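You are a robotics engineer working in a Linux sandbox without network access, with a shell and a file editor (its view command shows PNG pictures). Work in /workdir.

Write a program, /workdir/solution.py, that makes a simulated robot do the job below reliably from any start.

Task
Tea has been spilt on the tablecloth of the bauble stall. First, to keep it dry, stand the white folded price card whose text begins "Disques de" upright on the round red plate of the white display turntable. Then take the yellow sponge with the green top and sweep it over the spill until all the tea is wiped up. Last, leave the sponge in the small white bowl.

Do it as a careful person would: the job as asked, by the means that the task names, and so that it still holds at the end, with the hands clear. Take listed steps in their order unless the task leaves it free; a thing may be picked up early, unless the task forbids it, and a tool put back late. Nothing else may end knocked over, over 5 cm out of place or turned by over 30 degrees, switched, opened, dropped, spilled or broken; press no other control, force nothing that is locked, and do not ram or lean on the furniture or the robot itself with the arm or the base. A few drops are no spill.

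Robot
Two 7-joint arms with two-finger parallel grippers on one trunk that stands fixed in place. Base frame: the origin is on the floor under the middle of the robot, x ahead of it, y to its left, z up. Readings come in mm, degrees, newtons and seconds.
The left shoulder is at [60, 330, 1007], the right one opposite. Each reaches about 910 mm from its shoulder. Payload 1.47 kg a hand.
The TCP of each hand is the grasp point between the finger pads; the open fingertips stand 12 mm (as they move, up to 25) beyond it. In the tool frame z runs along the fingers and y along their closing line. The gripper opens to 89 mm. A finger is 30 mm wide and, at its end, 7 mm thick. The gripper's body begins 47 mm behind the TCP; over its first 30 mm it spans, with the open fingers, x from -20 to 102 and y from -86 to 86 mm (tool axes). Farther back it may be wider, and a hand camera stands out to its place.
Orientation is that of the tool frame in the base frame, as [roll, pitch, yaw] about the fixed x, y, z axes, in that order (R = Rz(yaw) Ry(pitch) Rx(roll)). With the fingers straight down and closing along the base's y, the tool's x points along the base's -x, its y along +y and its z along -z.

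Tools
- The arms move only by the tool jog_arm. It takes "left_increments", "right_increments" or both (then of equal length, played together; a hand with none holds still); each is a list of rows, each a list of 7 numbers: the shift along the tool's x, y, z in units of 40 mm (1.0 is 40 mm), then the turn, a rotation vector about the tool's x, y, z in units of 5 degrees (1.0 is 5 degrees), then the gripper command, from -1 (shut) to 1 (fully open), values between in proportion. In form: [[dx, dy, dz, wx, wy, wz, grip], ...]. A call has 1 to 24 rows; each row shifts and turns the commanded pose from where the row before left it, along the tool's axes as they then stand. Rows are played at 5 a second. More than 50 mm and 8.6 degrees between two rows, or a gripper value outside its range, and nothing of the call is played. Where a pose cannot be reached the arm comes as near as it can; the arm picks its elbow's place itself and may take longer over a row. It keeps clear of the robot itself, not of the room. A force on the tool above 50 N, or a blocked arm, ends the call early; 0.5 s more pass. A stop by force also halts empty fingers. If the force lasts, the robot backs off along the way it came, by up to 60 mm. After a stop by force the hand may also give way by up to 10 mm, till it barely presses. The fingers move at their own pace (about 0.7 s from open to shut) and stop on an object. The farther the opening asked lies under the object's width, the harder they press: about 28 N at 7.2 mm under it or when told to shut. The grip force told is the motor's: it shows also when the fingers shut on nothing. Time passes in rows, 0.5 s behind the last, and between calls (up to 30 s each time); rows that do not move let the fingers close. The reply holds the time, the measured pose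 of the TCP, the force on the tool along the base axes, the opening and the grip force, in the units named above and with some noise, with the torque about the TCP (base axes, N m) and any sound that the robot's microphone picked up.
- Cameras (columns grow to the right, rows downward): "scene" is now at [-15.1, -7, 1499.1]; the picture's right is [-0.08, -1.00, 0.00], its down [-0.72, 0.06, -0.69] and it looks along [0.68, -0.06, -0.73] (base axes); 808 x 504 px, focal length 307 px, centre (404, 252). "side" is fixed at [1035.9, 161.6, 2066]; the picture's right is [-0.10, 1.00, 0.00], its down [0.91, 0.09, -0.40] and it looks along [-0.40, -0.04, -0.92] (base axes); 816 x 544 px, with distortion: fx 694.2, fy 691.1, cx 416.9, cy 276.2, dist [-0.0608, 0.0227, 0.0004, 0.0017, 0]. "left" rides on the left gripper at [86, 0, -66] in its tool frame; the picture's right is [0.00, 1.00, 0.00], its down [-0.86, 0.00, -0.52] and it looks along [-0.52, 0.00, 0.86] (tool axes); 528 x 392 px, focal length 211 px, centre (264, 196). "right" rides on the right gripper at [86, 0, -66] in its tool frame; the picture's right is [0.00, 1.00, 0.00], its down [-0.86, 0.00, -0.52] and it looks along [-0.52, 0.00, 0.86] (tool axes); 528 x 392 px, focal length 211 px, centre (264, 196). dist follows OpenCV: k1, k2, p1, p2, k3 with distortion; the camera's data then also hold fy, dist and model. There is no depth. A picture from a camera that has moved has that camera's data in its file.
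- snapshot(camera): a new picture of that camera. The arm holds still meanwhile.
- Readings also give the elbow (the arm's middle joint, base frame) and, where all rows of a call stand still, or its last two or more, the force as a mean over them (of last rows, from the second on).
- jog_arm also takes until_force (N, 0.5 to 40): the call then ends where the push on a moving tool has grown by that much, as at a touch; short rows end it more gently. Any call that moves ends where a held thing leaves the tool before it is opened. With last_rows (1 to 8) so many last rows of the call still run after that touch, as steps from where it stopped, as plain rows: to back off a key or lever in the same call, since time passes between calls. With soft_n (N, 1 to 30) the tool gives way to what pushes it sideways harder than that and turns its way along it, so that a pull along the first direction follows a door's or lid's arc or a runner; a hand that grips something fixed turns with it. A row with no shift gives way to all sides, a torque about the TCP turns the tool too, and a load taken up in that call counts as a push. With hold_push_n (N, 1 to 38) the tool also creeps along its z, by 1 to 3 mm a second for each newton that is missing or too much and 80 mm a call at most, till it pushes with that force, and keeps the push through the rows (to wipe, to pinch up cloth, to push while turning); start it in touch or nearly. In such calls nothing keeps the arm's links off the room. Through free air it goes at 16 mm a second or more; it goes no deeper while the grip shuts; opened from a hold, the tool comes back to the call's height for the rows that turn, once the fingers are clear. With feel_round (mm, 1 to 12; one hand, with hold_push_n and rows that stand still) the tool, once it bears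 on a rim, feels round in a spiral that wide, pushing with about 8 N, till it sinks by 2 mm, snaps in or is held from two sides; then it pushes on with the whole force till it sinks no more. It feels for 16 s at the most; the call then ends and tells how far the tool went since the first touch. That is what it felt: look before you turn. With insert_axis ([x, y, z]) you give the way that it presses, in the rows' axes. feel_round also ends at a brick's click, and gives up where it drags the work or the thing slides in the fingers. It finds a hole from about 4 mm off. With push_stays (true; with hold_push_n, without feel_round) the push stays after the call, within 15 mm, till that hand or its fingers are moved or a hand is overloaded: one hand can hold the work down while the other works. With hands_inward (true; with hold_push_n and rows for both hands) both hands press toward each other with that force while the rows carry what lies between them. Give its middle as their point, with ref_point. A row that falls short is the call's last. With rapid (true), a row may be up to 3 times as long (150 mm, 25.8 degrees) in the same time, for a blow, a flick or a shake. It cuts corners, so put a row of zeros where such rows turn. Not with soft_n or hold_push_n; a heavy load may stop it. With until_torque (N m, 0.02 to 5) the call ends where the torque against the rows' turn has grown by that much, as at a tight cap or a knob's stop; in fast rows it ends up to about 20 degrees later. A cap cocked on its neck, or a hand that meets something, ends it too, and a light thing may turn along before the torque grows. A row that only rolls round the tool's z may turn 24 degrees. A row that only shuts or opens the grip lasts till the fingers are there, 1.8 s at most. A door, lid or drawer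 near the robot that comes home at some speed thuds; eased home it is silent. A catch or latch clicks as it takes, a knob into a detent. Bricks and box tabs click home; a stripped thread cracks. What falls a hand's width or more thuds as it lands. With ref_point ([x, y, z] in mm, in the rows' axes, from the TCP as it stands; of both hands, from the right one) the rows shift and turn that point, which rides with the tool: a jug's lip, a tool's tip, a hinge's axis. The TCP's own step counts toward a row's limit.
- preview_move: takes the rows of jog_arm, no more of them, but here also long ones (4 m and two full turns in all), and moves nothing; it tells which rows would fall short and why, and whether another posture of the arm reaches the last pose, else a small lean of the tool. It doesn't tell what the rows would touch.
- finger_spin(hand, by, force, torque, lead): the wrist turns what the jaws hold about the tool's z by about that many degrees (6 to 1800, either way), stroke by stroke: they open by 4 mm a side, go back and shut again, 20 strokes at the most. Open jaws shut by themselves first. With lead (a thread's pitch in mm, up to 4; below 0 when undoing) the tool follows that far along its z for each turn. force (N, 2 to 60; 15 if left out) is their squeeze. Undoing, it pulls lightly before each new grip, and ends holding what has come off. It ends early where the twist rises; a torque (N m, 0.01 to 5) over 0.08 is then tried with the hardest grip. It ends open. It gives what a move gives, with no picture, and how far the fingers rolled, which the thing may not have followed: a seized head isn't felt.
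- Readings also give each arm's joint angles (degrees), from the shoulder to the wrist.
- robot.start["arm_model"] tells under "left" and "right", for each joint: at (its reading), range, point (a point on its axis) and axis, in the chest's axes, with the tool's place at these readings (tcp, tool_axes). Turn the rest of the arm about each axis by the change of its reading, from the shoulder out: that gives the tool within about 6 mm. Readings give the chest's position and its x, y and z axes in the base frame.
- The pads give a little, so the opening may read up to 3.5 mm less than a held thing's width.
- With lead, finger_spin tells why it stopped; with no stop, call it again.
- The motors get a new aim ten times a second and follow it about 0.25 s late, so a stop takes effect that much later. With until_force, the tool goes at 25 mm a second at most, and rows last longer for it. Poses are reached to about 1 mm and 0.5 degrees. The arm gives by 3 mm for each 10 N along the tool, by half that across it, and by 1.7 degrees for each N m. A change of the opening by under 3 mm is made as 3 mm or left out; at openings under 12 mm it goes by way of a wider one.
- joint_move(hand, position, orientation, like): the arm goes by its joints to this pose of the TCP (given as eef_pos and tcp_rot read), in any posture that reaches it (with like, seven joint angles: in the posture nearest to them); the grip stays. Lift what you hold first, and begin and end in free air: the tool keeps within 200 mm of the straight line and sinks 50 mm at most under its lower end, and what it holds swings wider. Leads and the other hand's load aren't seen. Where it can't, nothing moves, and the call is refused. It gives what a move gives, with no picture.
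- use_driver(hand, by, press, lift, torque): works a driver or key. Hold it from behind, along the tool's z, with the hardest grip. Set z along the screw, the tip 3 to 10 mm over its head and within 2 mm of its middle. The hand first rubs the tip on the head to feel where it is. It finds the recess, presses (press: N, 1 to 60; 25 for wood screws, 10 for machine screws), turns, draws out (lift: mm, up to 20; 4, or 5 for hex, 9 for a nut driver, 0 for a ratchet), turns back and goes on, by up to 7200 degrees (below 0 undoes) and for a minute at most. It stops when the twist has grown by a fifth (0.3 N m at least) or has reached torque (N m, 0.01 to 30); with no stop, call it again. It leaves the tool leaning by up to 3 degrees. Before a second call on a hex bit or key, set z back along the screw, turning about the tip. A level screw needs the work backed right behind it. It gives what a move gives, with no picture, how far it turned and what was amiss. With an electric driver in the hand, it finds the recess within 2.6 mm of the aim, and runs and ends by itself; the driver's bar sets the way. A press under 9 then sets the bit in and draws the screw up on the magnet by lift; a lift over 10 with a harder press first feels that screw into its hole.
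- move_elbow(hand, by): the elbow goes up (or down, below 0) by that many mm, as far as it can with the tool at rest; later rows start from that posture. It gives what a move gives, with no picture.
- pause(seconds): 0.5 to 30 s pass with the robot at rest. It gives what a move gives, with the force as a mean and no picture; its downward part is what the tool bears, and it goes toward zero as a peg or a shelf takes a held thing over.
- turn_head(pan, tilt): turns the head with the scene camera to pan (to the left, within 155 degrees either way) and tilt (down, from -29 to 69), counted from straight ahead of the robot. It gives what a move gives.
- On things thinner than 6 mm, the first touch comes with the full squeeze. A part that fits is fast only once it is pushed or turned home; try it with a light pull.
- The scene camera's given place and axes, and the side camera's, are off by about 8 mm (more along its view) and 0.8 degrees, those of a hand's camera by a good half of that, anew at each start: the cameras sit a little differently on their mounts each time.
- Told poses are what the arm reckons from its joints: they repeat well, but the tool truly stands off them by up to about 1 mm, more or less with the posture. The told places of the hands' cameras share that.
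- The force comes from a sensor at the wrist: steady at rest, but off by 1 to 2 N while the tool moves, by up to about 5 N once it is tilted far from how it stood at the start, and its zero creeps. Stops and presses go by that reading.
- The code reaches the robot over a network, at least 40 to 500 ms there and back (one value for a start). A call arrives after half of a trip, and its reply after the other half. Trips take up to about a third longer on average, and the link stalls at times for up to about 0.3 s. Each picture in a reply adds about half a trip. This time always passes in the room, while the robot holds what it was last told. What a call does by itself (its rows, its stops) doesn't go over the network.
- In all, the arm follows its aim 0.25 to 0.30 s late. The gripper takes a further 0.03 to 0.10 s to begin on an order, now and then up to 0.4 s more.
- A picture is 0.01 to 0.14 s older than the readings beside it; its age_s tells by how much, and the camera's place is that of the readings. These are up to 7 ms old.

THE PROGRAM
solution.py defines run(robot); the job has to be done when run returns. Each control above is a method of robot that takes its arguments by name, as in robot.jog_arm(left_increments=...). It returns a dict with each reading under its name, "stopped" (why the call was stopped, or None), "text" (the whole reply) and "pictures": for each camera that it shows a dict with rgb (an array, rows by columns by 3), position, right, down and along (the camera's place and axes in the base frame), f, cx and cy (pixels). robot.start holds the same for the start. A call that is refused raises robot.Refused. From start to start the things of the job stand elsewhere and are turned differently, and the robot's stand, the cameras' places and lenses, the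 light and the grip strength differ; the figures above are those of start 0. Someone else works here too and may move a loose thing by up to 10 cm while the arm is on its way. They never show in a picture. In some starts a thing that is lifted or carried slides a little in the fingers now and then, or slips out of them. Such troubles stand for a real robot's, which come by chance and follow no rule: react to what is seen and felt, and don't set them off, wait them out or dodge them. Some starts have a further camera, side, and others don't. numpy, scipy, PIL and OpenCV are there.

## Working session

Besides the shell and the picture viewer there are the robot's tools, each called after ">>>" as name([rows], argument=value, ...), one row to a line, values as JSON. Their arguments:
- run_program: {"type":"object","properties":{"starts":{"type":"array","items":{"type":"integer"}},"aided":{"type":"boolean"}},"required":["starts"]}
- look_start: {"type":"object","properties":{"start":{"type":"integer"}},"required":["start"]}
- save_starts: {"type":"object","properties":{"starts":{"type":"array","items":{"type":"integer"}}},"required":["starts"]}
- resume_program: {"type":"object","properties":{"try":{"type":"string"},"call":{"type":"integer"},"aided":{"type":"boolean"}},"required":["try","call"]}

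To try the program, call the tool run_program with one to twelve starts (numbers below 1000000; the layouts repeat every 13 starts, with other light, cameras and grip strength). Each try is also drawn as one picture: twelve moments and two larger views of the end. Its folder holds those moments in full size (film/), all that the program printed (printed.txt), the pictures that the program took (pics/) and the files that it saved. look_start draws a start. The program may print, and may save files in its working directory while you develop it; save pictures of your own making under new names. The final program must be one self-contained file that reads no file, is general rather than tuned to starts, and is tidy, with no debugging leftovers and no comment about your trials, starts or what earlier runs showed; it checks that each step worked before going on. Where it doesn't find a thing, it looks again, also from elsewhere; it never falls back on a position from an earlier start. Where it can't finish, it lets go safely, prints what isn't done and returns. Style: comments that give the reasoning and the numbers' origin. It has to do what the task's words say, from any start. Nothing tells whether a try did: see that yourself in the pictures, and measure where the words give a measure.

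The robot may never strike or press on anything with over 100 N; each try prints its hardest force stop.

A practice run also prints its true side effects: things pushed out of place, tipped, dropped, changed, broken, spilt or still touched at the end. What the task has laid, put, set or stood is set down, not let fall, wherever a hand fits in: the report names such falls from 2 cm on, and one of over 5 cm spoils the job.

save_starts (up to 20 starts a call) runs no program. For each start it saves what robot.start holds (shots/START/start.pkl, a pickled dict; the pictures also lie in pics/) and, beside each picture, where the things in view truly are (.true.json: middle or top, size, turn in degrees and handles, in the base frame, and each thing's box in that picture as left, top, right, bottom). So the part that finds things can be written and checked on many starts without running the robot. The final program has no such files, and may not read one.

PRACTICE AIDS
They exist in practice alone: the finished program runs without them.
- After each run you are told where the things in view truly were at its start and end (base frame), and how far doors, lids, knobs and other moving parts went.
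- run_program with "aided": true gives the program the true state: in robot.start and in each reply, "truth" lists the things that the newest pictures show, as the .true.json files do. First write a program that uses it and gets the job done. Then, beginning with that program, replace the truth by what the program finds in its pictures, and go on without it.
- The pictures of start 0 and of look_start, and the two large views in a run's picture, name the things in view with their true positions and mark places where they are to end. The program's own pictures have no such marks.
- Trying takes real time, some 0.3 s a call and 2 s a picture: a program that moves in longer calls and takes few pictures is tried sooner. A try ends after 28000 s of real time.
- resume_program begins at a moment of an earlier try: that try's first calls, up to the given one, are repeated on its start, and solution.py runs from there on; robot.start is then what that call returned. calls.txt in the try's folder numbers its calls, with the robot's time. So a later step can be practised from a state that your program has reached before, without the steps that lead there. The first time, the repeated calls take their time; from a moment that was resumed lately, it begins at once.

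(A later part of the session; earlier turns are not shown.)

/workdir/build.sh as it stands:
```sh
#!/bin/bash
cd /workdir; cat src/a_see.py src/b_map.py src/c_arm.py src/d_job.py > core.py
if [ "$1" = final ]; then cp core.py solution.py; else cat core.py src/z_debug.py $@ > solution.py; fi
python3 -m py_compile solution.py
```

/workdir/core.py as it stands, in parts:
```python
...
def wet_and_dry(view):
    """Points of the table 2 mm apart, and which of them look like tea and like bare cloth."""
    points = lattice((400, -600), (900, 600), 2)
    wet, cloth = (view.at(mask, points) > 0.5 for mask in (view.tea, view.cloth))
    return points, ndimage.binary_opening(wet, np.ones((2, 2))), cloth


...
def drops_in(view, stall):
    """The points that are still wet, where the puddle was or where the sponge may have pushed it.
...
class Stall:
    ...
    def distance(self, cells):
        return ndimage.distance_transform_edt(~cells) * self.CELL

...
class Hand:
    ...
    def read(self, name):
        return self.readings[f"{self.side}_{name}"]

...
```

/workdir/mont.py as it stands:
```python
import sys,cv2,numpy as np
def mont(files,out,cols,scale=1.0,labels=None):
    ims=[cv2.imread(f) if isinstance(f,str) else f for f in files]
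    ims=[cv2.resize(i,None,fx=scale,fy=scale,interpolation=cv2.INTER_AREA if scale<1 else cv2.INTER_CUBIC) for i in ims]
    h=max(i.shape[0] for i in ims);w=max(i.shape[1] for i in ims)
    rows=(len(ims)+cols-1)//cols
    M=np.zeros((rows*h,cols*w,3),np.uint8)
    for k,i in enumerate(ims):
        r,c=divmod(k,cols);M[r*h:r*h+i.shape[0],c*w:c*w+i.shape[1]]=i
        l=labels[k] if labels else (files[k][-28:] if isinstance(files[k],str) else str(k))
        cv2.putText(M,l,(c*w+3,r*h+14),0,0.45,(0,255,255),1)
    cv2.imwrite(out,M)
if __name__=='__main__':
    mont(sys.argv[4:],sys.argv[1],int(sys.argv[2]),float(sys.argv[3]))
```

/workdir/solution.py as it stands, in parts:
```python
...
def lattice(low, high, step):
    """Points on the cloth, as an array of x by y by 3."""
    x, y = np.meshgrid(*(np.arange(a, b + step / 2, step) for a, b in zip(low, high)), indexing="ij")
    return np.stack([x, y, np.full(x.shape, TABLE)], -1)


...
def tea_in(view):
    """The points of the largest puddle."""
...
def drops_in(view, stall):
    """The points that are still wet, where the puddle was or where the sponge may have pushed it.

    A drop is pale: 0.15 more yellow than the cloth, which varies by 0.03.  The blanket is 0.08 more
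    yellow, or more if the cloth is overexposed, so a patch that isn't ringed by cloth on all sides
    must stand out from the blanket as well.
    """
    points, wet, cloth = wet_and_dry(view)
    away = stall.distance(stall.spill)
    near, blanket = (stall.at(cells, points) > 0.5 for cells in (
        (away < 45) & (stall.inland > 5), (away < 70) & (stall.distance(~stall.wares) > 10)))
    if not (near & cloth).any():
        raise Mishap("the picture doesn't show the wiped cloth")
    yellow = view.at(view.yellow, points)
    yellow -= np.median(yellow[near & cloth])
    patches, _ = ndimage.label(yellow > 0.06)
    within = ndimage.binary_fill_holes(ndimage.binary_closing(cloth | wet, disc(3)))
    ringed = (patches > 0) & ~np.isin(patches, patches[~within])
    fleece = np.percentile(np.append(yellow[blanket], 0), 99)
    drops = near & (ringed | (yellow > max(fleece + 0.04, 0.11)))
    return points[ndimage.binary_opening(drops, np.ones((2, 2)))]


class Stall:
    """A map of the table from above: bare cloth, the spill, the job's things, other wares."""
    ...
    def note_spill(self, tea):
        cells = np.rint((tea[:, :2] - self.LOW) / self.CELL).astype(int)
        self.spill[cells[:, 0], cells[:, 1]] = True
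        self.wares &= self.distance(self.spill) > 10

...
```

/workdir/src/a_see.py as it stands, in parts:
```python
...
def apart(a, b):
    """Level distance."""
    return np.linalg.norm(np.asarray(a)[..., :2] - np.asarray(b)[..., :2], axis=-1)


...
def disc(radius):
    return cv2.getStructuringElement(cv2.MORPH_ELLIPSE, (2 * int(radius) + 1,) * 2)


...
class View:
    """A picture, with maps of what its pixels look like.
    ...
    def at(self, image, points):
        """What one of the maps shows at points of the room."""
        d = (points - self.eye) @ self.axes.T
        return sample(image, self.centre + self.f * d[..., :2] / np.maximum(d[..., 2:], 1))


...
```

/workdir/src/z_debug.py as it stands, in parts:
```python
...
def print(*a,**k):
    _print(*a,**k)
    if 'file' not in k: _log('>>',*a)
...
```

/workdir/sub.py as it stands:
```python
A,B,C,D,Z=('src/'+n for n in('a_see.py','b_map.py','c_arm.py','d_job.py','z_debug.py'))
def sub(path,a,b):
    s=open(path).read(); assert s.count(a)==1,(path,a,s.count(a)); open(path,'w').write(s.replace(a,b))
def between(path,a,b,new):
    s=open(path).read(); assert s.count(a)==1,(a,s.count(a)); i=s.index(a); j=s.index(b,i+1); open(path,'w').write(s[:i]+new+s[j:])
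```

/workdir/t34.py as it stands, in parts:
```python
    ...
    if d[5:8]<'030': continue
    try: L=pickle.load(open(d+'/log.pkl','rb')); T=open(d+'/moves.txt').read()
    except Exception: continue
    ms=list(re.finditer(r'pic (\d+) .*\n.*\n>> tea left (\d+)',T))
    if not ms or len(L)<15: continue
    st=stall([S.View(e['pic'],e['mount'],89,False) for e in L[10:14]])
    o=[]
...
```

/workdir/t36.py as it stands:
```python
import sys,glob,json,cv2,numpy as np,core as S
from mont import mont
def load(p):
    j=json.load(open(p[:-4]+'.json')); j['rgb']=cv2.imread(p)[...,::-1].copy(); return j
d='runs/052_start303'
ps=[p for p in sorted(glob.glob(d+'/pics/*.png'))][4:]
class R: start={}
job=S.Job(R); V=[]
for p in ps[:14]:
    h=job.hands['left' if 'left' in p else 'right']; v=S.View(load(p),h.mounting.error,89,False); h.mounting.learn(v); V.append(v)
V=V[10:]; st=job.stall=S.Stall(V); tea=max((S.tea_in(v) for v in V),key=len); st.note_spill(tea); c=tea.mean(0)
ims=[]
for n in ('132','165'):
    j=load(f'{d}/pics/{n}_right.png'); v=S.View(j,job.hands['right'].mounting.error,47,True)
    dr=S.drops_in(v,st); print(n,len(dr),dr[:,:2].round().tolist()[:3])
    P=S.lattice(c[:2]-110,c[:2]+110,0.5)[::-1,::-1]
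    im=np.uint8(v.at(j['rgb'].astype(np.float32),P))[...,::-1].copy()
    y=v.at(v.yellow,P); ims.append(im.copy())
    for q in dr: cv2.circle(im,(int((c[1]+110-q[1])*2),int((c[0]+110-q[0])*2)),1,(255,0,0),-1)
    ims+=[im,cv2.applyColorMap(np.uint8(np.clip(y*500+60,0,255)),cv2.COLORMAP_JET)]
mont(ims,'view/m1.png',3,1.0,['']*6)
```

View /workdir/view/m1.png

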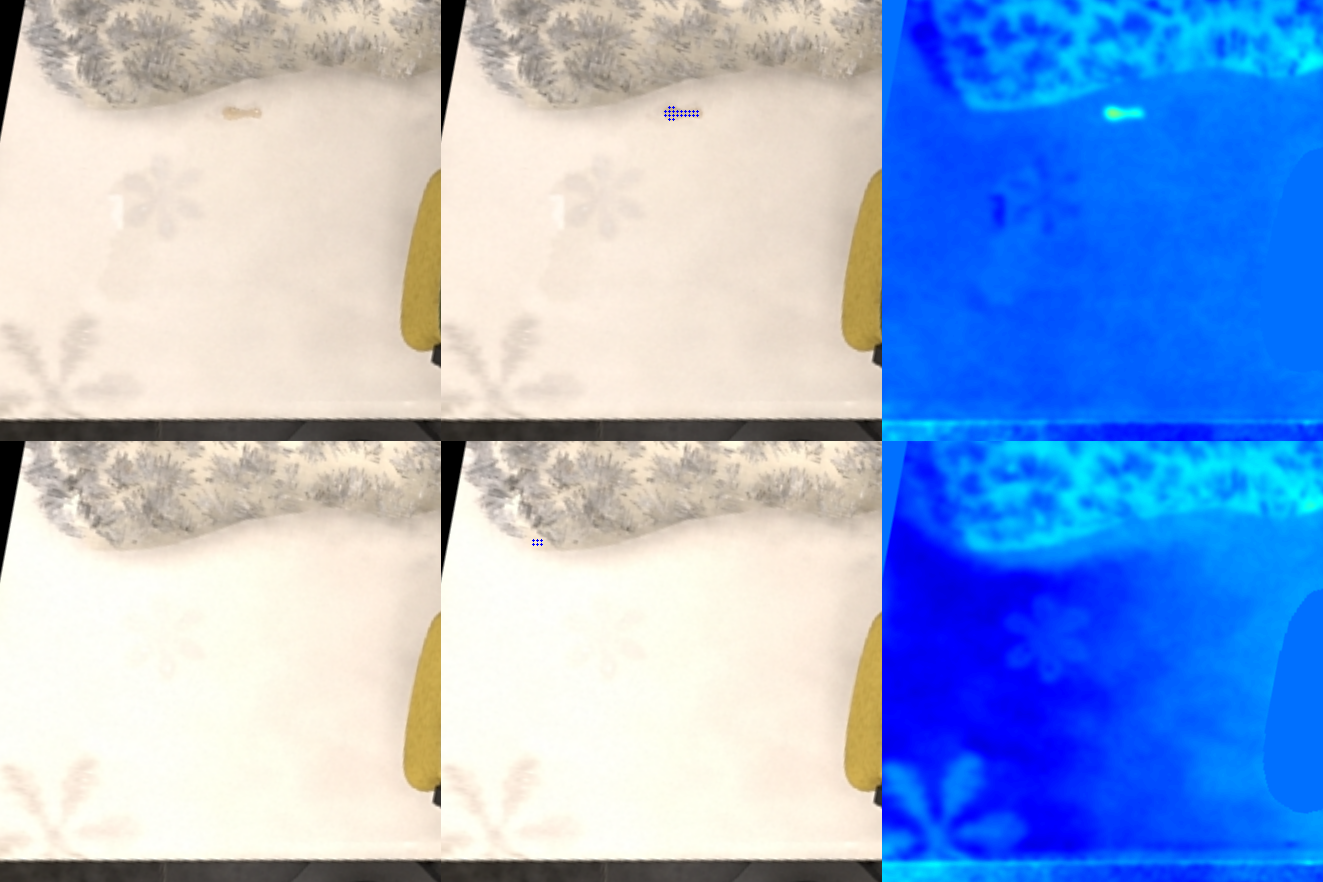

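View /workdir/runs/052_start303/pics/165_right.png

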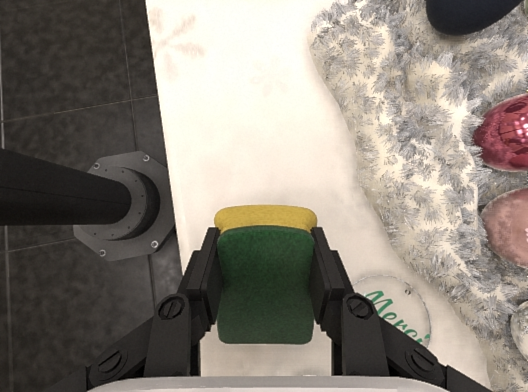

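```bash
cd /workdir; export OMP_NUM_THREADS=1 OPENBLAS_NUM_THREADS=1; cat > t37.py <<'EOF'
exec(open('t36.py').read().split('ims=[]')[0])
from scipy import ndimage
for n in ('132','165'):
    j=load(f'{d}/pics/{n}_right.png'); v=S.View(j,job.hands['right'].mounting.error,47,True)
    dr=S.drops_in(v,st)
    print(n,'wares',st.at(st.wares,dr).round(2)[:8],'dist',st.at(st.distance(st.wares),dr).round(1)[:8], 'spill', st.at(st.distance(st.spill),dr).round()[:8])
    points,wet,cloth=S.wet_and_dry(v); away=st.distance(st.spill)
    near,bl=(st.at(c,points)>0.5 for c in((away<45)&(st.inland>5),(away<70)&(st.distance(~st.wares)>10)))
    y=v.at(v.yellow,points); m=np.median(y[near&cloth]); y-=m; print('median',m,'fleece',np.percentile(y[bl],[50,99]))
    i,k=np.unravel_index(S.apart(points,dr[0]).argmin(),wet.shape); sl=np.s_[i-4:i+5,k-5:k+6]
    within=ndimage.binary_fill_holes(ndimage.binary_closing(cloth|wet,S.disc(3)))
    for nm,a in (('y',(y*100).round()),('cloth',cloth),('within',within),('wares',st.at(st.wares,points)>0.5)): print(nm); print(a[sl].astype(int)[::-1,::-1])
EOF
python3 t37.py; grep -n "yellow" src/a_see.py; sed -n '/^class View/,/^def /p' src/a_see.py | head -120
```

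```text
132 wares [0.   0.17 0.   0.   0.33 0.66 0.66 0.33] dist [6.2 4.9 6.4 5.4 3.6 1.8 1.8 3.6] spill [ 7.  8.  6.  7.  8. 10. 10. 10.]
median -0.0044131763 fleece [0.00209595 0.05111903]
y
[[ 1  1  1  2  2  2  2  1  1  1  2]
 [ 1  1  2  5  8  8  6  4  4  4  5]
 [ 1  1  3  9 13 13 11  9  8  8  9]
 [ 1  1  3  8 12 12 11  9  8  7  7]
 [ 1  1  2  4  6  7  6  4  3  3  3]
 [ 1  1  1  1  2  2  2  1  1  1  1]
 [ 1  1  1  1  1  1  1  1  1  1  1]
 [ 1  1  1  1  1  1  1  1  1  1  1]
 [ 1  1  1  1  1  1  1  1  1  1  1]]
cloth
[[1 1 1 1 1 1 1 1 1 1 1]
 [1 1 1 1 0 0 1 1 1 1 1]
 [1 1 1 0 0 0 1 1 1 1 1]
 [1 1 1 0 0 0 0 0 1 1 1]
 [1 1 1 1 1 1 1 1 1 1 1]
 [1 1 1 1 1 1 1 1 1 1 1]
 [1 1 1 1 1 1 1 1 1 1 1]
 [1 1 1 1 1 1 1 1 1 1 1]
 [1 1 1 1 1 1 1 1 1 1 1]]
within
[[1 1 1 1 1 1 1 1 1 1 1]
 [1 1 1 1 1 1 1 1 1 1 1]
 [1 1 1 1 1 1 1 1 1 1 1]
 [1 1 1 1 1 1 1 1 1 1 1]
 [1 1 1 1 1 1 1 1 1 1 1]
 [1 1 1 1 1 1 1 1 1 1 1]
 [1 1 1 1 1 1 1 1 1 1 1]
 [1 1 1 1 1 1 1 1 1 1 1]
 [1 1 1 1 1 1 1 1 1 1 1]]
wares
[[1 1 1 1 1 1 1 1 1 1 1]
 [1 1 1 1 1 1 1 1 1 1 1]
 [1 1 1 1 1 0 1 1 1 1 0]
 [1 1 1 1 0 0 0 1 1 0 0]
 [0 0 0 0 0 0 0 0 0 0 0]
 [0 0 0 0 0 0 0 0 0 0 0]
 [0 0 0 0 0 0 0 0 0 0 0]
 [0 0 0 0 0 0 0 0 0 0 0]
 [0 0 0 0 0 0 0 0 0 0 0]]
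165 wares [0. 0. 0. 0. 0. 0.] dist [ 7.6  8.8 10.   6.6  7.3  8. ] spill [43. 44. 45. 45. 46. 47.]
median -0.022844572 fleece [0.03205414 0.08224405]
y
[[ 3  4  5  5  5  5  4  4  4  4  5]
 [ 2  5  6  6  5  4  4  3  3  3  4]
 [ 3  5  6  6  6  5  5  4  3  3  4]
 [ 3  4  6  7  7  7  6  5  4  4  5]
 [ 2  3  5  6  7  7  6  6  5  5  6]
 [ 1  2  3  5  5  6  6  5  5  5  5]
 [ 0  0  1  2  3  3  3  3  3  4  4]
 [-1 -1 -1  0  1  1  2  2  2  2  3]
 [-2 -2 -2 -1  0  0  0  1  1  1  2]]
cloth
[[1 0 0 0 0 0 0 0 0 0 0]
 [1 1 1 1 0 0 0 0 0 0 0]
 [1 1 1 1 1 0 0 0 0 0 0]
 [1 1 1 1 1 1 0 0 0 0 0]
 [1 1 1 1 1 1 1 0 0 0 0]
 [1 1 1 1 1 1 1 1 0 0 0]
 [1 1 1 1 1 1 1 1 1 1 1]
 [1 1 1 1 1 1 1 1 1 1 1]
 [1 1 1 1 1 1 1 1 1 1 1]]
within
[[1 1 0 0 0 0 0 0 0 0 0]
 [1 1 1 1 0 0 0 0 0 0 0]
 [1 1 1 1 1 0 0 0 0 0 0]
 [1 1 1 1 1 1 0 0 0 0 0]
 [1 1 1 1 1 1 1 0 0 0 0]
 [1 1 1 1 1 1 1 1 1 0 0]
 [1 1 1 1 1 1 1 1 1 1 1]
 [1 1 1 1 1 1 1 1 1 1 1]
 [1 1 1 1 1 1 1 1 1 1 1]]
wares
[[0 1 1 1 1 1 1 1 1 1 1]
 [0 0 0 0 0 0 0 1 1 1 1]
 [0 0 0 0 0 0 0 0 1 1 1]
 [0 0 0 0 0 0 0 0 0 0 0]
 [0 0 0 0 0 0 0 0 0 0 0]
 [0 0 0 0 0 0 0 0 0 0 0]
 [0 0 0 0 0 0 0 0 0 0 0]
 [0 0 0 0 0 0 0 0 0 0 0]
 [0 0 0 0 0 0 0 0 0 0 0]]
115:        yellow = blur(log[..., :2].mean(2) - log[..., 2], 0.7)
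128:        neutral = (red > -0.08) & (red < tint) & (abs(yellow) < 0.14) & (shade < 0.9)
131:        self.deep_shade = (shade > 0.6) & (abs(red) < 0.2) & (abs(yellow) < 0.25) & (fluff < 0.03)
137:                    "green": np.where((red < -0.2) & (yellow > -0.05), 1, -1),
138:                    "yellow": np.where((yellow > 0.55) & (abs(red - 0.1) < 0.25), 1, -1)}
139:        surfaces["sponge"] = np.maximum(surfaces["green"], surfaces["yellow"])
141:        # The sponge's yellow sides blur into the colour of tea, so their surroundings are left out.
144:        self.tea = (yellow > 0.17) & (red > -0.05) & (red < 0.25) & (shade < 0.8) & (from_sponge > 4)
145:        self.yellow = np.where(from_sponge > 14, yellow, 0)
270:    return make_shape(edges, {"green": top, "yellow": sides}, range(0, 180, 10), 0.6)
class View:
    """A picture, with maps of what its pixels look like.

    Colours are logarithms of ratios to the white cloth (the brightest quarter of the picture),
    so that neither the light's strength nor its cast matters.
    """

    def __init__(self, picture, mounting, opening, full):
        self.told = np.array([picture[k] for k in ("position", "right", "down", "along")], float)
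        self.mount(mounting)
        self.f, self.centre = picture["f"], np.array([picture["cx"], picture["cy"]]) - 0.5
        image = blur(picture["rgb"], 1) + 8   # the 8 keeps the grain of black from being colour
        bright = image.mean(2) >= np.percentile(image.mean(2), 75)
        log = np.log(image / np.median(image[bright], axis=0))
        self.grey = np.uint8(picture["rgb"].mean(2))
        red = blur(log[..., 0] - log[..., 1], 0.7)
        yellow = blur(log[..., :2].mean(2) - log[..., 2], 0.7)

        # Shade: how much darker than the cloth near by, with thin writing closed over.
        inkless = cv2.morphologyEx(log.mean(2), cv2.MORPH_CLOSE, disc(3))
        small = cv2.resize(inkless, None, fx=1 / 8, fy=1 / 8, interpolation=cv2.INTER_AREA)
        white = cv2.resize(blur(ndimage.percentile_filter(small, 88, 17), 3), bright.shape[::-1])
        shade = np.maximum(white, -0.3) - inkless
        # Fluff: the slope that is left across the main one, which a straight edge doesn't have.
        gx, gy = slopes(inkless)
        xx, yy, xy = blur(gx * gx, 1.5), blur(gy * gy, 1.5), blur(gx * gy, 1.5)
        fluff = np.sqrt(np.maximum((xx + yy) / 2 - np.hypot((xx - yy) / 2, xy), 0))
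        # What is white and stands on the plate takes on up to a third of the plate's red.
        tint = np.where(blur(red > 0.45, 15) > 0.05, 0.3, 0.08 + shade / 7)
        neutral = (red > -0.08) & (red < tint) & (abs(yellow) < 0.14) & (shade < 0.9)

        self.cloth = neutral & (shade < 0.15) & (fluff < 0.008)
        self.deep_shade = (shade > 0.6) & (abs(red) < 0.2) & (abs(yellow) < 0.25) & (fluff < 0.03)
        # Evidence for a surface, from -1 to 1.  The card and the bowl are white like the cloth,
        # but their steep sides get less light: a shade of 8 % already counts in full.
        white_side = np.clip(shade / 0.08, 0, 1) - 1.5 * np.clip(fluff / 0.008 - 1, 0, 1)
        surfaces = {"white": np.where(neutral, white_side, -1),
                    "red": np.where(red > 0.45, 1, -1),
                    "green": np.where((red < -0.2) & (yellow > -0.05), 1, -1),
                    "yellow": np.where((yellow > 0.55) & (abs(red - 0.1) < 0.25), 1, -1)}
        surfaces["sponge"] = np.maximum(surfaces["green"], surfaces["yellow"])
        self.surface = {name: value.astype(np.float32) for name, value in surfaces.items()}
        # The sponge's yellow sides blur into the colour of tea, so their surroundings are left out.
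        sponge = cv2.morphologyEx(np.uint8(surfaces["sponge"] > 0), cv2.MORPH_OPEN, disc(2))
        from_sponge = cv2.distanceTransform(1 - sponge, cv2.DIST_L2, 3)
        self.tea = (yellow > 0.17) & (red > -0.05) & (red < 0.25) & (shade < 0.8) & (from_sponge > 4)
        self.yellow = np.where(from_sponge > 14, yellow, 0)

        # Edges as (cos, sin) of twice their direction, so that dark-to-light and light-to-dark
        # count alike, and at full length once they stand clear of this picture's grain.
        gx, gy = slopes(log - blur(log, 3))
        xx, yy, xy = (gx * gx).mean(2), (gy * gy).mean(2), (gx * gy).mean(2)
        grain = np.percentile((xx + yy)[bright], 40)
        edges = np.dstack([yy - xx, -2 * xy]) / (xx + yy + 4 * grain + 1e-5)[..., None]
        self.edges = blur(edges, 0.7), blur(edges, 2), 2 * blur(edges, 4)   # ever softer
        self.clear = self.past_the_hand(mounting, opening, full)

    def mount(self, mounting):
        self.eye, self.axes = remounted(self.told[0], self.told[1:], mounting)

    def past_the_hand(self, mounting, opening, full):
        """A mask of the pixels that aren't hidden by the fingers, or by what lies between them."""
        eye, axes = remounted(CAMERA_PLACE, CAMERA_AXES, mounting)
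        tip = fingertip(opening)
        finger = np.array([(x, opening / 2 + y, z) for x in (-15, 15)
                           for y, z in ((0, tip), (9, tip), (0, -47), (32, -47))])
        fingers = [finger, finger * (1, -1, 1)]
        hidden = np.zeros_like(self.grey)
        for part in [np.vstack(fingers)] if full else fingers:
            d = (part - eye) @ axes.T
            corners = np.int32(self.centre + self.f * d[:, :2] / d[:, 2:])
            cv2.fillConvexPoly(hidden, cv2.convexHull(corners), 1)
        hidden[int(0.86 * len(hidden)):] = 1   # the gripper's body
        return np.float32(1 - cv2.dilate(hidden, disc(6)))

    def at(self, image, points):
        """What one of the maps shows at points of the room."""
        d = (points - self.eye) @ self.axes.T
        return sample(image, self.centre + self.f * d[..., :2] / np.maximum(d[..., 2:], 1))


class Mounting:
    """How far a hand's camera sits from where it is said to: a few millimetres, which are many
    pixels from close by.  At the right error, the sight lines of a detail seen twice meet."""

    USUAL = np.array([3, 3, 7, 0.3, 0.3, 0.3])   # shift and turn; most of it is along the view

    def __init__(self):
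        self.error = np.zeros(6)
        self.seen = []   # of each picture: the camera's place, its details' sight lines and looks
        self.pairs = np.zeros((0, 2, 5, 3))
        self.views = WeakSet()   # only those still in use, since a view's maps take 13 MB

    def learn(self, view):
        if len(self.seen) == 20:   # more pictures add nothing
            return
        sift = cv2.SIFT_create(contrastThreshold=0.02)
        spots, looks = sift.detectAndCompute(view.grey, np.uint8(view.clear))
        if len(spots) < 2:
            return
        lines = np.array([(np.append((spot.pt - view.centre) / view.f, 1), *view.told)
                          for spot in spots])
        for old_eye, old_lines, old_looks in self.seen:
            if np.linalg.norm(old_eye - view.eye) > 30:
                pairs = [(lines[best.queryIdx], old_lines[best.trainIdx])
                         for best, second in cv2.BFMatcher().knnMatch(looks, old_looks, k=2)
                         if best.distance < 0.75 * second.distance]
                self.pairs = np.concatenate([self.pairs, np.reshape(pairs, (-1, 2, 5, 3))])
        self.seen.append((view.eye, lines, looks))
        self.views.add(view)
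        error = np.zeros(6)
        # False pairs lose their weight as the true ones draw together.
        for pixels in (8, 4, 2, 1, 0.7):
            weights = view.f / pixels / (1 + (view.f * self.misses(error) / pixels) ** 2) / 2
            error = least_squares(lambda e: np.append(weights * self.misses(e), e / self.USUAL),
                                  error).x
        self.error = error
        for old in self.views:
            old.mount(error)
```

```bash
cd /workdir; export OMP_NUM_THREADS=1 OPENBLAS_NUM_THREADS=1; cmp solution.py final_v3.py && echo "solution is final_v3"; cat > t38.py <<'EOF'
import sys,re,glob,json,pickle,cv2,numpy as np,core as S
from scipy import ndimage
tiles=[]
def stall(V):
    st=S.Stall(V); tea=max((S.tea_in(v) for v in V),key=len); st.note_spill(tea); return st
def report(tag,pic,v,st):
    dr=S.drops_in(v,st)
    if not len(dr): return
    points,wet,cloth=S.wet_and_dry(v); away=st.distance(st.spill)
    near=st.at((away<45)&(st.inland>5),points)>0.5
    y=v.at(v.yellow,points); y-=np.median(y[near&cloth])
    m=np.zeros(y.shape,bool); idx=np.rint((dr[:,:2]-points[0,0,:2])/2).astype(int); m[idx[:,0],idx[:,1]]=1
    lab,n=ndimage.label(m)
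    for k in range(1,n+1):
        p=points[lab==k].mean(0); pk=y[lab==k].max()
        P=S.lattice(p[:2]-25,p[:2]+25,0.5)[::-1,::-1]
        im=np.uint8(v.at(pic['rgb'].astype(np.float32),P))[...,::-1][:100,:100].copy()
        tiles.append((pk,int((lab==k).sum()),tag,im))
for d in sorted(glob.glob('runs/*')):
    if d[5:8]<'030': continue
    try: L=pickle.load(open(d+'/log.pkl','rb')); T=open(d+'/moves.txt').read()
    except Exception: continue
    ms=list(re.finditer(r'pic (\d+) .*\n.*\n>> tea left (\d+)',T))
    if not ms or len(L)<15: continue
    st=stall([S.View(e['pic'],e['mount'],89,False) for e in L[10:14]])
    for i in sorted({int(m[1]) for m in ms}):
        report(d[14:],L[i]['pic'],S.View(L[i]['pic'],L[i]['mount'],47,True),st)
exec(open('t36.py').read().split('ims=[]')[0])
for n in ('132','165'):
    j=load(f'{d}/pics/{n}_right.png'); report('303',j,S.View(j,job.hands['right'].mounting.error,47,True),st)
tiles.sort(key=lambda t:t[0]); print(len(tiles),[round(float(t[0]),3) for t in tiles])
ims=[]
for pk,n,tag,im in tiles[:40]:
    im=cv2.resize(im,(130,130)); cv2.putText(im,f'{tag} {pk:.3f} n{n}',(1,124),0,0.38,(200,0,0),1); ims.append(im)
while len(ims)%10: ims.append(np.zeros((130,130,3),np.uint8))
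cv2.imwrite('view/m2.png',np.vstack([np.hstack(ims[i:i+10]) for i in range(0,len(ims),10)]))
EOF
timeout 560 python3 t38.py
```

```text
solution is final_v3
27 [0.068, 0.105, 0.107, 0.12, 0.128, 0.129, 0.13, 0.13, 0.133, 0.138, 0.139, 0.139, 0.141, 0.142, 0.151, 0.151, 0.151, 0.152, 0.153, 0.159, 0.161, 0.165, 0.166, 0.168, 0.169, 0.173, 0.202]
```

View /workdir/view/m2.png

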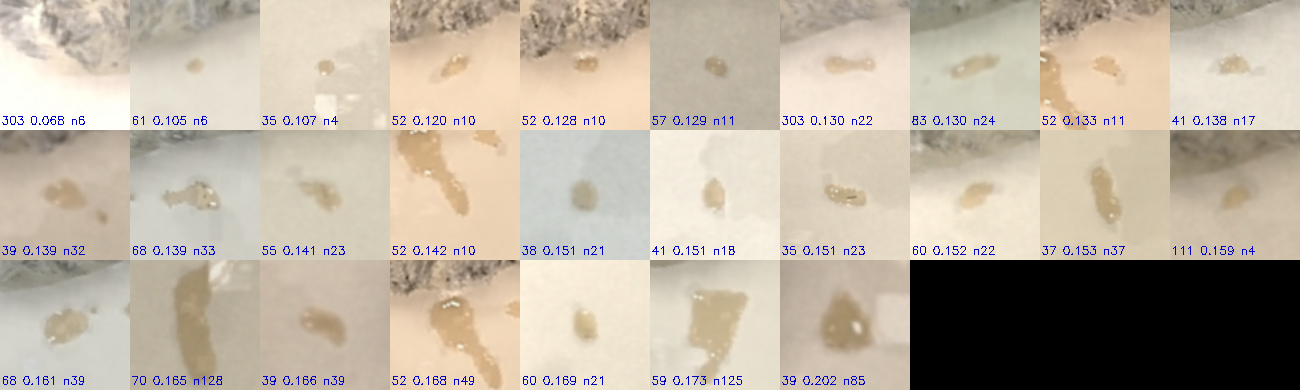

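```bash
cd /workdir; export OMP_NUM_THREADS=1 OPENBLAS_NUM_THREADS=1; python3 - <<'EOF'
from sub import *
sub(B,'''    A drop is pale: 0.15 more yellow than the cloth, which varies by 0.03.  The blanket is 0.08 more
    yellow, or more if the cloth is overexposed, so a patch that isn't ringed by cloth on all sides
    must stand out from the blanket as well.
''','''    A drop is pale: at its heart 0.1 to 0.2 more yellow than the cloth, which varies by 0.03.  The
    blanket's hem is up to 0.08 more yellow, and its fleece more if the cloth is overexposed, so a
    patch that isn't ringed by cloth on all sides must stand out from the blanket as well.
''')
sub(B,'''    ringed = (patches > 0) & ~np.isin(patches, patches[~within])
''','''    ringed = np.isin(patches, patches[yellow > 0.085]) & ~np.isin(patches, patches[~within])
''')
EOF
./build.sh final; diff solution.py final_v3.py; awk 'length>104' solution.py; python3 t36.py; timeout 500 python3 t38.py
```

```text
457,459c457,459
<     A drop is pale: at its heart 0.1 to 0.2 more yellow than the cloth, which varies by 0.03.  The
<     blanket's hem is up to 0.08 more yellow, and its fleece more if the cloth is overexposed, so a
<     patch that isn't ringed by cloth on all sides must stand out from the blanket as well.
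---
>     A drop is pale: 0.15 more yellow than the cloth, which varies by 0.03.  The blanket is 0.08 more
>     yellow, or more if the cloth is overexposed, so a patch that isn't ringed by cloth on all sides
>     must stand out from the blanket as well.
471c471
<     ringed = np.isin(patches, patches[yellow > 0.085]) & ~np.isin(patches, patches[~within])
---
>     ringed = (patches > 0) & ~np.isin(patches, patches[~within])
132 22 [[632.0, -80.0], [632.0, -78.0], [634.0, -92.0]]
165 0 []
26 [0.105, 0.107, 0.12, 0.128, 0.129, 0.13, 0.13, 0.133, 0.138, 0.139, 0.139, 0.141, 0.142, 0.151, 0.151, 0.151, 0.152, 0.153, 0.159, 0.161, 0.165, 0.166, 0.168, 0.169, 0.173, 0.202]
```

```bash
cd /workdir; ls -d runs/*_start208; d=$(ls -d runs/*_start208 | head -1); ls $d; cat $d/printed.txt; grep -n -i -E "force|stop" $d/calls.txt | head -20; head -5 $d/calls.txt; wc -l $d/calls.txt
```

```text
runs/043_start208
calls.txt
film
film.png
pics
printed.txt
solution.py
Done.
1 1.0 s jog_arm
2 6.7 s jog_arm
3 8.7 s jog_arm
4 10.0 s joint_move
5 15.8 s jog_arm
165 runs/043_start208/calls.txt
```

```bash
cd /workdir; cp solution.py final_v4.py; cat src/c_arm.py; cat src/z_debug.py; ./build.sh
```

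```text
# ---------------------------------------------------------------------------------------- arms

SHOULDER = {"left": np.array([60.0, 330.0, 1007.0]), "right": np.array([60.0, -330.0, 1007.0])}
CLEAR = TABLE + 165   # at this height of the TCP the fingertips pass over the card on the plate


def pose_at(point, heading, lean):
    """Poses from points, headings and leans that broadcast against each other."""
    return np.stack(np.broadcast_arrays(*np.moveaxis(point, -1, 0), heading, lean), -1)


def tool_axes(pose):
    """The tool's x, y and z as the rows of a matrix."""
    ahead, lean = toward(pose[..., 3]), np.radians(pose[..., 4:])
    return np.stack([ahead * np.cos(lean) + UP * np.sin(lean), np.cross(ahead, UP),
                     ahead * np.sin(lean) - UP * np.cos(lean)], -2)


def bearing(side, point):
    out = point[..., :3] - SHOULDER[side]
    return np.degrees(np.arctan2(out[..., 1], out[..., 0]))


def viewing(side, point, eye):
    """The easiest pose that has the camera at the eye or not far above it: (cost, pose).  If there
    is none in reach, the camera stays nearer to the shoulder.

    The camera is set 31 degrees toward the fingers; the point comes to lie 11 degrees from the
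    picture's middle, on the side that they don't hide.
    """
    turns, ups, backs = np.mgrid[-75:76:25, 0:121:30, 0:301:60].reshape(3, -1)
    headings = bearing(side, point) + turns
    eyes = eye + ups[:, None] * UP - backs[:, None] * toward(bearing(side, point))
    tilts = np.degrees(np.arctan2(((point - eyes) * toward(headings)).sum(1), eyes[:, 2] - point[2]))
    poses = pose_at(eyes, headings, np.maximum(31 + tilts - 11, 0))
    poses[:, :3] -= CAMERA_PLACE @ tool_axes(poses)
    costs = strain(side, poses) + abs(turns) / 100 + ups / 60 + backs / 10
    return costs.min(), poses[costs.argmin()]


def strain(side, pose):
    """How hard a pose is for the arm: 0 at ease, 1 near a limit, infinite beyond it.

    By the arm model the wrist joint lies 247 mm behind the TCP and 76 mm to the shoulder's side
    of the tool's axis, and 220 to 649 mm from the shoulder.  The last joint ends where the
    camera faces the shoulder; the elbow's swing shifts that by up to 40 degrees.
    """
    fingers = tool_axes(pose)[..., 2, :]
    wrist = pose[..., :3] - 247 * fingers - SHOULDER[side]
    along = (wrist * fingers).sum(-1)
    reach = np.hypot(along, np.linalg.norm(np.cross(wrist, fingers), axis=-1) - 76)
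    twist = abs(wrap(pose[..., 3] - bearing(side, pose)))
    lean = abs(pose[..., 4])
    cost = (np.maximum(reach - 560, 0) / 70) ** 2 + (twist / 130) ** 2 + (lean / 60) ** 2
    return np.where((reach > 235) & (reach < 632) & (twist + lean < 125), cost, np.inf)


def flipping(side, pose):
    """The cost of a grip in which turning the hand may bend the wrist through to its other side,
    where the arm reaches less far.  By the arm model the wrist is straight at a lean of a degree
    for each 8 mm that the hand is more than 280 mm out; the cost begins 9 degrees before that."""
    return np.maximum(pose[..., 4] + 9 - (apart(pose, SHOULDER[side]) - 280) / 8, 0) / 5


def clash(stall, heights, pose, opening):
    """By how many millimetres the hand, at its worst point, would dip into things on the map."""
    finger = opening / 2 + 7
    hull = np.array([(x, s * y, z) for s in (1, -1) for x, y, z in (
        (15, finger, 20), (-15, finger, 20), (15, finger + 15, -12), (-15, finger + 15, -12),
        (20, 86, -47), (-20, 86, -47), (-20, 25, -47), (60, 45, -47), (102, 25, -47),
        (-45, 25, -120), (-45, 25, -170))])
    points = pose[..., None, :3] + hull @ tool_axes(pose)
    under = stall.at(heights, points)
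    return np.where(under > 1, under + TABLE + 5 - points[..., 2], 0).max(-1).clip(0)


class Hand:
    """One arm, moved through poses."""

    def __init__(self, robot, side):
        self.robot, self.side = robot, side
        self.readings = robot.start
        self.opening = 89.0
        self.level = 0.0   # the lean at which what it holds is level
        self.mounting = Mounting()

    def read(self, name):
        return self.readings[f"{self.side}_{name}"]

    def rotation(self):
        return Rotation.from_euler("xyz", self.read("tcp_rot"), degrees=True).as_matrix()

    def pose(self):
        """The measured pose.  The last joint tells on which turn the heading is, so that going
        straight from one heading to another never leads through that joint's stop."""
        point, (_, across, fingers) = np.array(self.read("eef_pos")), self.rotation().T
        heading = np.degrees(np.arctan2(across[0], -across[1]))
        lean = np.degrees(np.arctan2(fingers @ toward(heading), -fingers[2]))
        last_joint = self.read("joint angles")[6] * (1 if self.side == "left" else -1)
        roughly = bearing(self.side, point) + last_joint
        return pose_at(point, roughly + wrap(heading - roughly), lean)

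    def play(self, rows, **options):
        self.readings = self.robot.jog_arm(**{f"{self.side}_increments": rows}, **options)
        return self.readings["stopped"]

    def row(self, shift=(0, 0, 0), turn=(0, 0, 0)):
        return [*np.divide(shift, 40).tolist(), *np.divide(turn, 5).tolist(), self.opening / 44.5 - 1]

    def follow(self, poses, step=40.0, sideways=40.0, mend=True, **options):
        """Go through the poses.  A row is at most 7 degrees and step mm, or sideways mm along the
        fingers' closing line.  Returns why the hand stopped, if it did."""
        poses = np.vstack([self.pose(), poses])
        poses[1:, 3] = wrap(poses[1:, 3])
        legs = np.diff(poses, axis=0)
        length = np.max([np.linalg.norm(legs[:, :3], axis=1) / step,
                         abs((legs[:, :3] * toward(poses[1:, 3] + 90)).sum(1)) / sideways,
                         np.linalg.norm(legs[:, 3:], axis=1) / 7], 0)
        marks = np.append(0, np.cumsum(length + 1e-6))
        stops = np.linspace(0, marks[-1], int(np.ceil(marks[-1])) + 1)[1:]
        targets = np.stack([np.interp(stops, marks, column) for column in poses.T], 1)
        for first in range(0, len(targets), 24):
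            point, axes, rows = np.array(self.read("eef_pos")), self.rotation().T, []
            for target in targets[first:first + 24]:
                turn = Rotation.from_matrix(axes @ tool_axes(target).T).as_rotvec(degrees=True)
                turn /= max(np.linalg.norm(turn) / 8.5, 1)   # a hand that is askew catches up
                rows.append(self.row(axes @ (target[:3] - point), turn))
                point, axes = target[:3], Rotation.from_rotvec(-turn, degrees=True).as_matrix() @ axes
            stopped = self.play(rows, **options)
            if stopped:
                return stopped
            miss = self.pose() - target
            if np.linalg.norm(miss[:3]) > 8 or abs(wrap(miss[3:])).max() > 5:
                # Rows count from the commanded pose, which a push leaves off the measured one.
                if mend and np.linalg.norm(self.read("force")) < 5:
                    rest = targets[first + len(rows) - 1:]
                    return self.follow(rest, step, sideways, False, **options)
                raise Mishap(f"the {self.side} arm fell short")
        return None

    def go(self, poses, **options):
        stopped = self.follow(poses, **options)
        if stopped:
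            raise Mishap(stopped)

    def shift(self, by, **options):
        return self.follow([self.pose() + np.append(by, (0, 0))], **options)

    def travel(self, pose):
        """With an empty hand: up, across above everything, and down."""
        start = self.pose()
        if apart(start, pose) < 25 and abs(start - pose)[3:].max() < 25:
            return self.go([pose])
        over = [np.array([*p[:2], max(p[2], CLEAR), *p[3:]]) for p in (start, pose)]
        if over[0][2] > start[2] + 3:
            self.go(over[:1])
        return self.go([over[1], pose])

    def grip(self, opening, steps=0):
        """Three still rows give the fingers the 0.7 s that they need.  At their own pace they
        strike hard enough to crease a card, so its last stretch is made in their smallest steps."""
        rows = []
        for left in range(steps, -1, -1):
            self.opening = min(opening + 3.1 * left, 89.0)
            rows += [self.row()] * 2
        self.play(rows + [self.row()])

    def holds(self):
        """Holding takes 4 to 7 N.  A thing that slides makes the grip slack for an instant."""
        if self.opening > 50:
            return False
        if self.read("grasp_force") < 1.2:
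            self.readings = self.robot.pause(seconds=0.7)
        return self.read("grasp_force") > 1.2

    def look(self):
        picture = self.robot.snapshot(camera=self.side)["pictures"][self.side]
        full = self.holds()
        view = View(picture, self.mounting.error, self.read("opening"), full)
        if not full:
            self.mounting.learn(view)
        return view

    def calibrate(self):
        """The camera's mounting shows best in pictures that differ in place, heading and lean."""
        out = 1 if self.side == "left" else -1
        for y, height, heading, lean in ((30, 180, 50, 5), (230, 300, 50, 45), (130, 240, 0, 25),
                                         (30, 300, -60, 45), (230, 180, -60, 5)):
            self.travel(np.array([550.0, out * y, TABLE + height, out * heading, lean]))
            self.look()

    def look_at(self, point, eye):
        self.travel(viewing(self.side, point, eye)[1])
        return self.look()

    def look_down(self, point, height):
        """A picture from that height over the cloth, with the camera pointing straight down."""
        eye = np.append(point[:2], TABLE + height) - 0.2 * height * toward(bearing(self.side, point))
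        return self.look_at(np.append(point[:2], TABLE), eye)

    def wound_up(self):
        """The elbow wanders from move to move, and takes joints 1, 3 and 5 toward their stops;
        so does a wrist that has bent through to its other side."""
        joints = self.read("joint angles")
        return np.abs(joints[:5:2]).max() > 115 or joints[5] < -15

    def park(self):
        """Aside and above the table's level, out of the other arm's way, in an easy posture."""
        out = 1 if self.side == "left" else -1
        rest = np.array([410.0, out * 530.0, TABLE + 280, out * 20.0, 0.0])
        if abs(self.pose() - rest).max() < 10 and not self.wound_up():
            return
        with suppress(Mishap):   # a joint at its stop: the move by joints below gets it there
            self.shift((rest[2] - self.pose()[2]) * UP)
            self.go([rest])
        orientation = Rotation.from_matrix(tool_axes(rest).T).as_euler("xyz", degrees=True)
        # The search for a way by joints doesn't succeed every time.  If it never does, the arm
        # works on from the posture that it has.
        for _ in range(5):
            with suppress(self.robot.Refused):
                self.readings = self.robot.joint_move(
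                    hand=self.side, position=rest[:3].tolist(), orientation=orientation.tolist(),
                    like=[0, -17, -20, 120, 0, 75, 0])
                return


# ======================= development only =======================
import pickle as _pk, traceback as _tb, time as _time
_LOG=open('moves.txt','w'); _PICS=[]; _MOUNT={}; _TR={}
_N={'card':'christmas disc price card','sponge':'sponge','bowl':'weighing bowl','plate':'turntable'}
def _log(*a): print(*a,file=_LOG,flush=True)
def _short():
    o=[]
    for k,n in _N.items():
        if n in _TR and k!='lying card':
            t=_TR[n]; o.append(f"{k[0]}{[int(v) for v in t.get('centre',t.get('top'))]}"+(f"y{t.get('yaw')}t{t.get('tilt')}" if k=='card' else ''))
    return ' '.join(o).replace(', ',',')
class _Spy:
    def __init__(s,r): s._r=r; s.start=r.start; s.Refused=r.Refused; s.n=0
    def __getattr__(s,name):
        def call(**kw):
            r=getattr(s._r,name)(**kw); s.n+=1
            for t in r.get('truth') or []: _TR[t['name']]=t
            if name=='snapshot':
                _PICS.append(dict(n=s.n,hand=kw['camera'],pic=r['pictures'][kw['camera']] if len(_PICS)<120 else None,truth=dict(_TR),fits=[])); _log(s.n,'snap',kw['camera'],'pic',len(_PICS)-1,_short())
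            elif name=='jog_arm':
                h='left' if 'left_increments' in kw else 'right'
                o={k:v for k,v in kw.items() if 'incr' not in k}
                _log(s.n,f"t{r['t']}",h[0],len(kw[h+'_increments']),o or '',*[str(r[h+'_'+k]).replace(' ','') for k in('eef_pos','tcp_rot','force','opening','grasp_force')],'q',str([int(v) for v in r[h+'_joint angles']]).replace(' ',''),(r['stopped'] or '')[:70],_short() if r[h+'_grasp_force']>1 or r['stopped'] else '')
            elif name=='joint_move': _log(s.n,f"t{r['t']}",name,kw['hand'],r[kw['hand']+'_joint angles'],r['stopped'])
            else: _log(s.n,name,kw)
            return r
        return call
_fit=fit
def fit(views,shape,places):
    t0=_time.process_time(); f=_fit(views,shape,places); k=[k for k,v in SHAPES.items() if v is shape]; k=k[0] if k else 'other'; e=''
    if _N.get(k) in _TR and f.place is not None:
        t=_TR[_N[k]]; e=f"err {np.round(f.place[:2]-t.get('centre',t.get('top'))[:2],1)}"+(f" {wrap(f.yaw-t['yaw'],180):.1f}" if k=='card' else '')
    _log('   fit',k,len(views),f"{f.score:.2f}",f.place,f"{f.yaw:.1f}",e,f"{_time.process_time()-t0:.1f}s")
    if _PICS: _PICS[-1]['fits'].append((k,len(views),tuple(f)))
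    return f
_look=Hand.look
def _lk(s):
    v=_look(s); _PICS[-1]['mount']=s.mounting.error.copy(); _log('   mounting',s.side,len(s.mounting.seen),len(s.mounting.pairs),s.mounting.error.round(2),'rss',_mem()); return v
Hand.look=_lk
_ft=fit_tumbled
def fit_tumbled(v,p,f):
    t0=_time.process_time(); r=_ft(v,p,f); _log('   tumbled',round(r[0],2),r[1],r[2][2].round(2),_short()[:32],round(_time.process_time()-t0),'s'); return r
_wording=wording
def wording(v,c):
    w=_wording(v,c); _log('   words',round(float(w),2)); return w
_plan=Job.plan
def _p(s,name,c,h):
    r=_plan(s,name,c,h); _log('   plan',name,r[0],np.round(r[1]),None if r[2] is None else np.round(r[2])); return r
Job.plan=_p
_dry=Job.cloth_is_dry
def _d(s):
    _log('>> tea left',len(s.tea)); return _dry(s)
Job.cloth_is_dry=_d
_run=run
_print=print
def print(*a,**k):
    _print(*a,**k)
    if 'file' not in k: _log('>>',*a)
def run(robot):
    try: _run(_Spy(robot))
    except Exception: _print(_tb.format_exc()[-900:])
    _pk.dump(_PICS,open('log.pkl','wb'))
```

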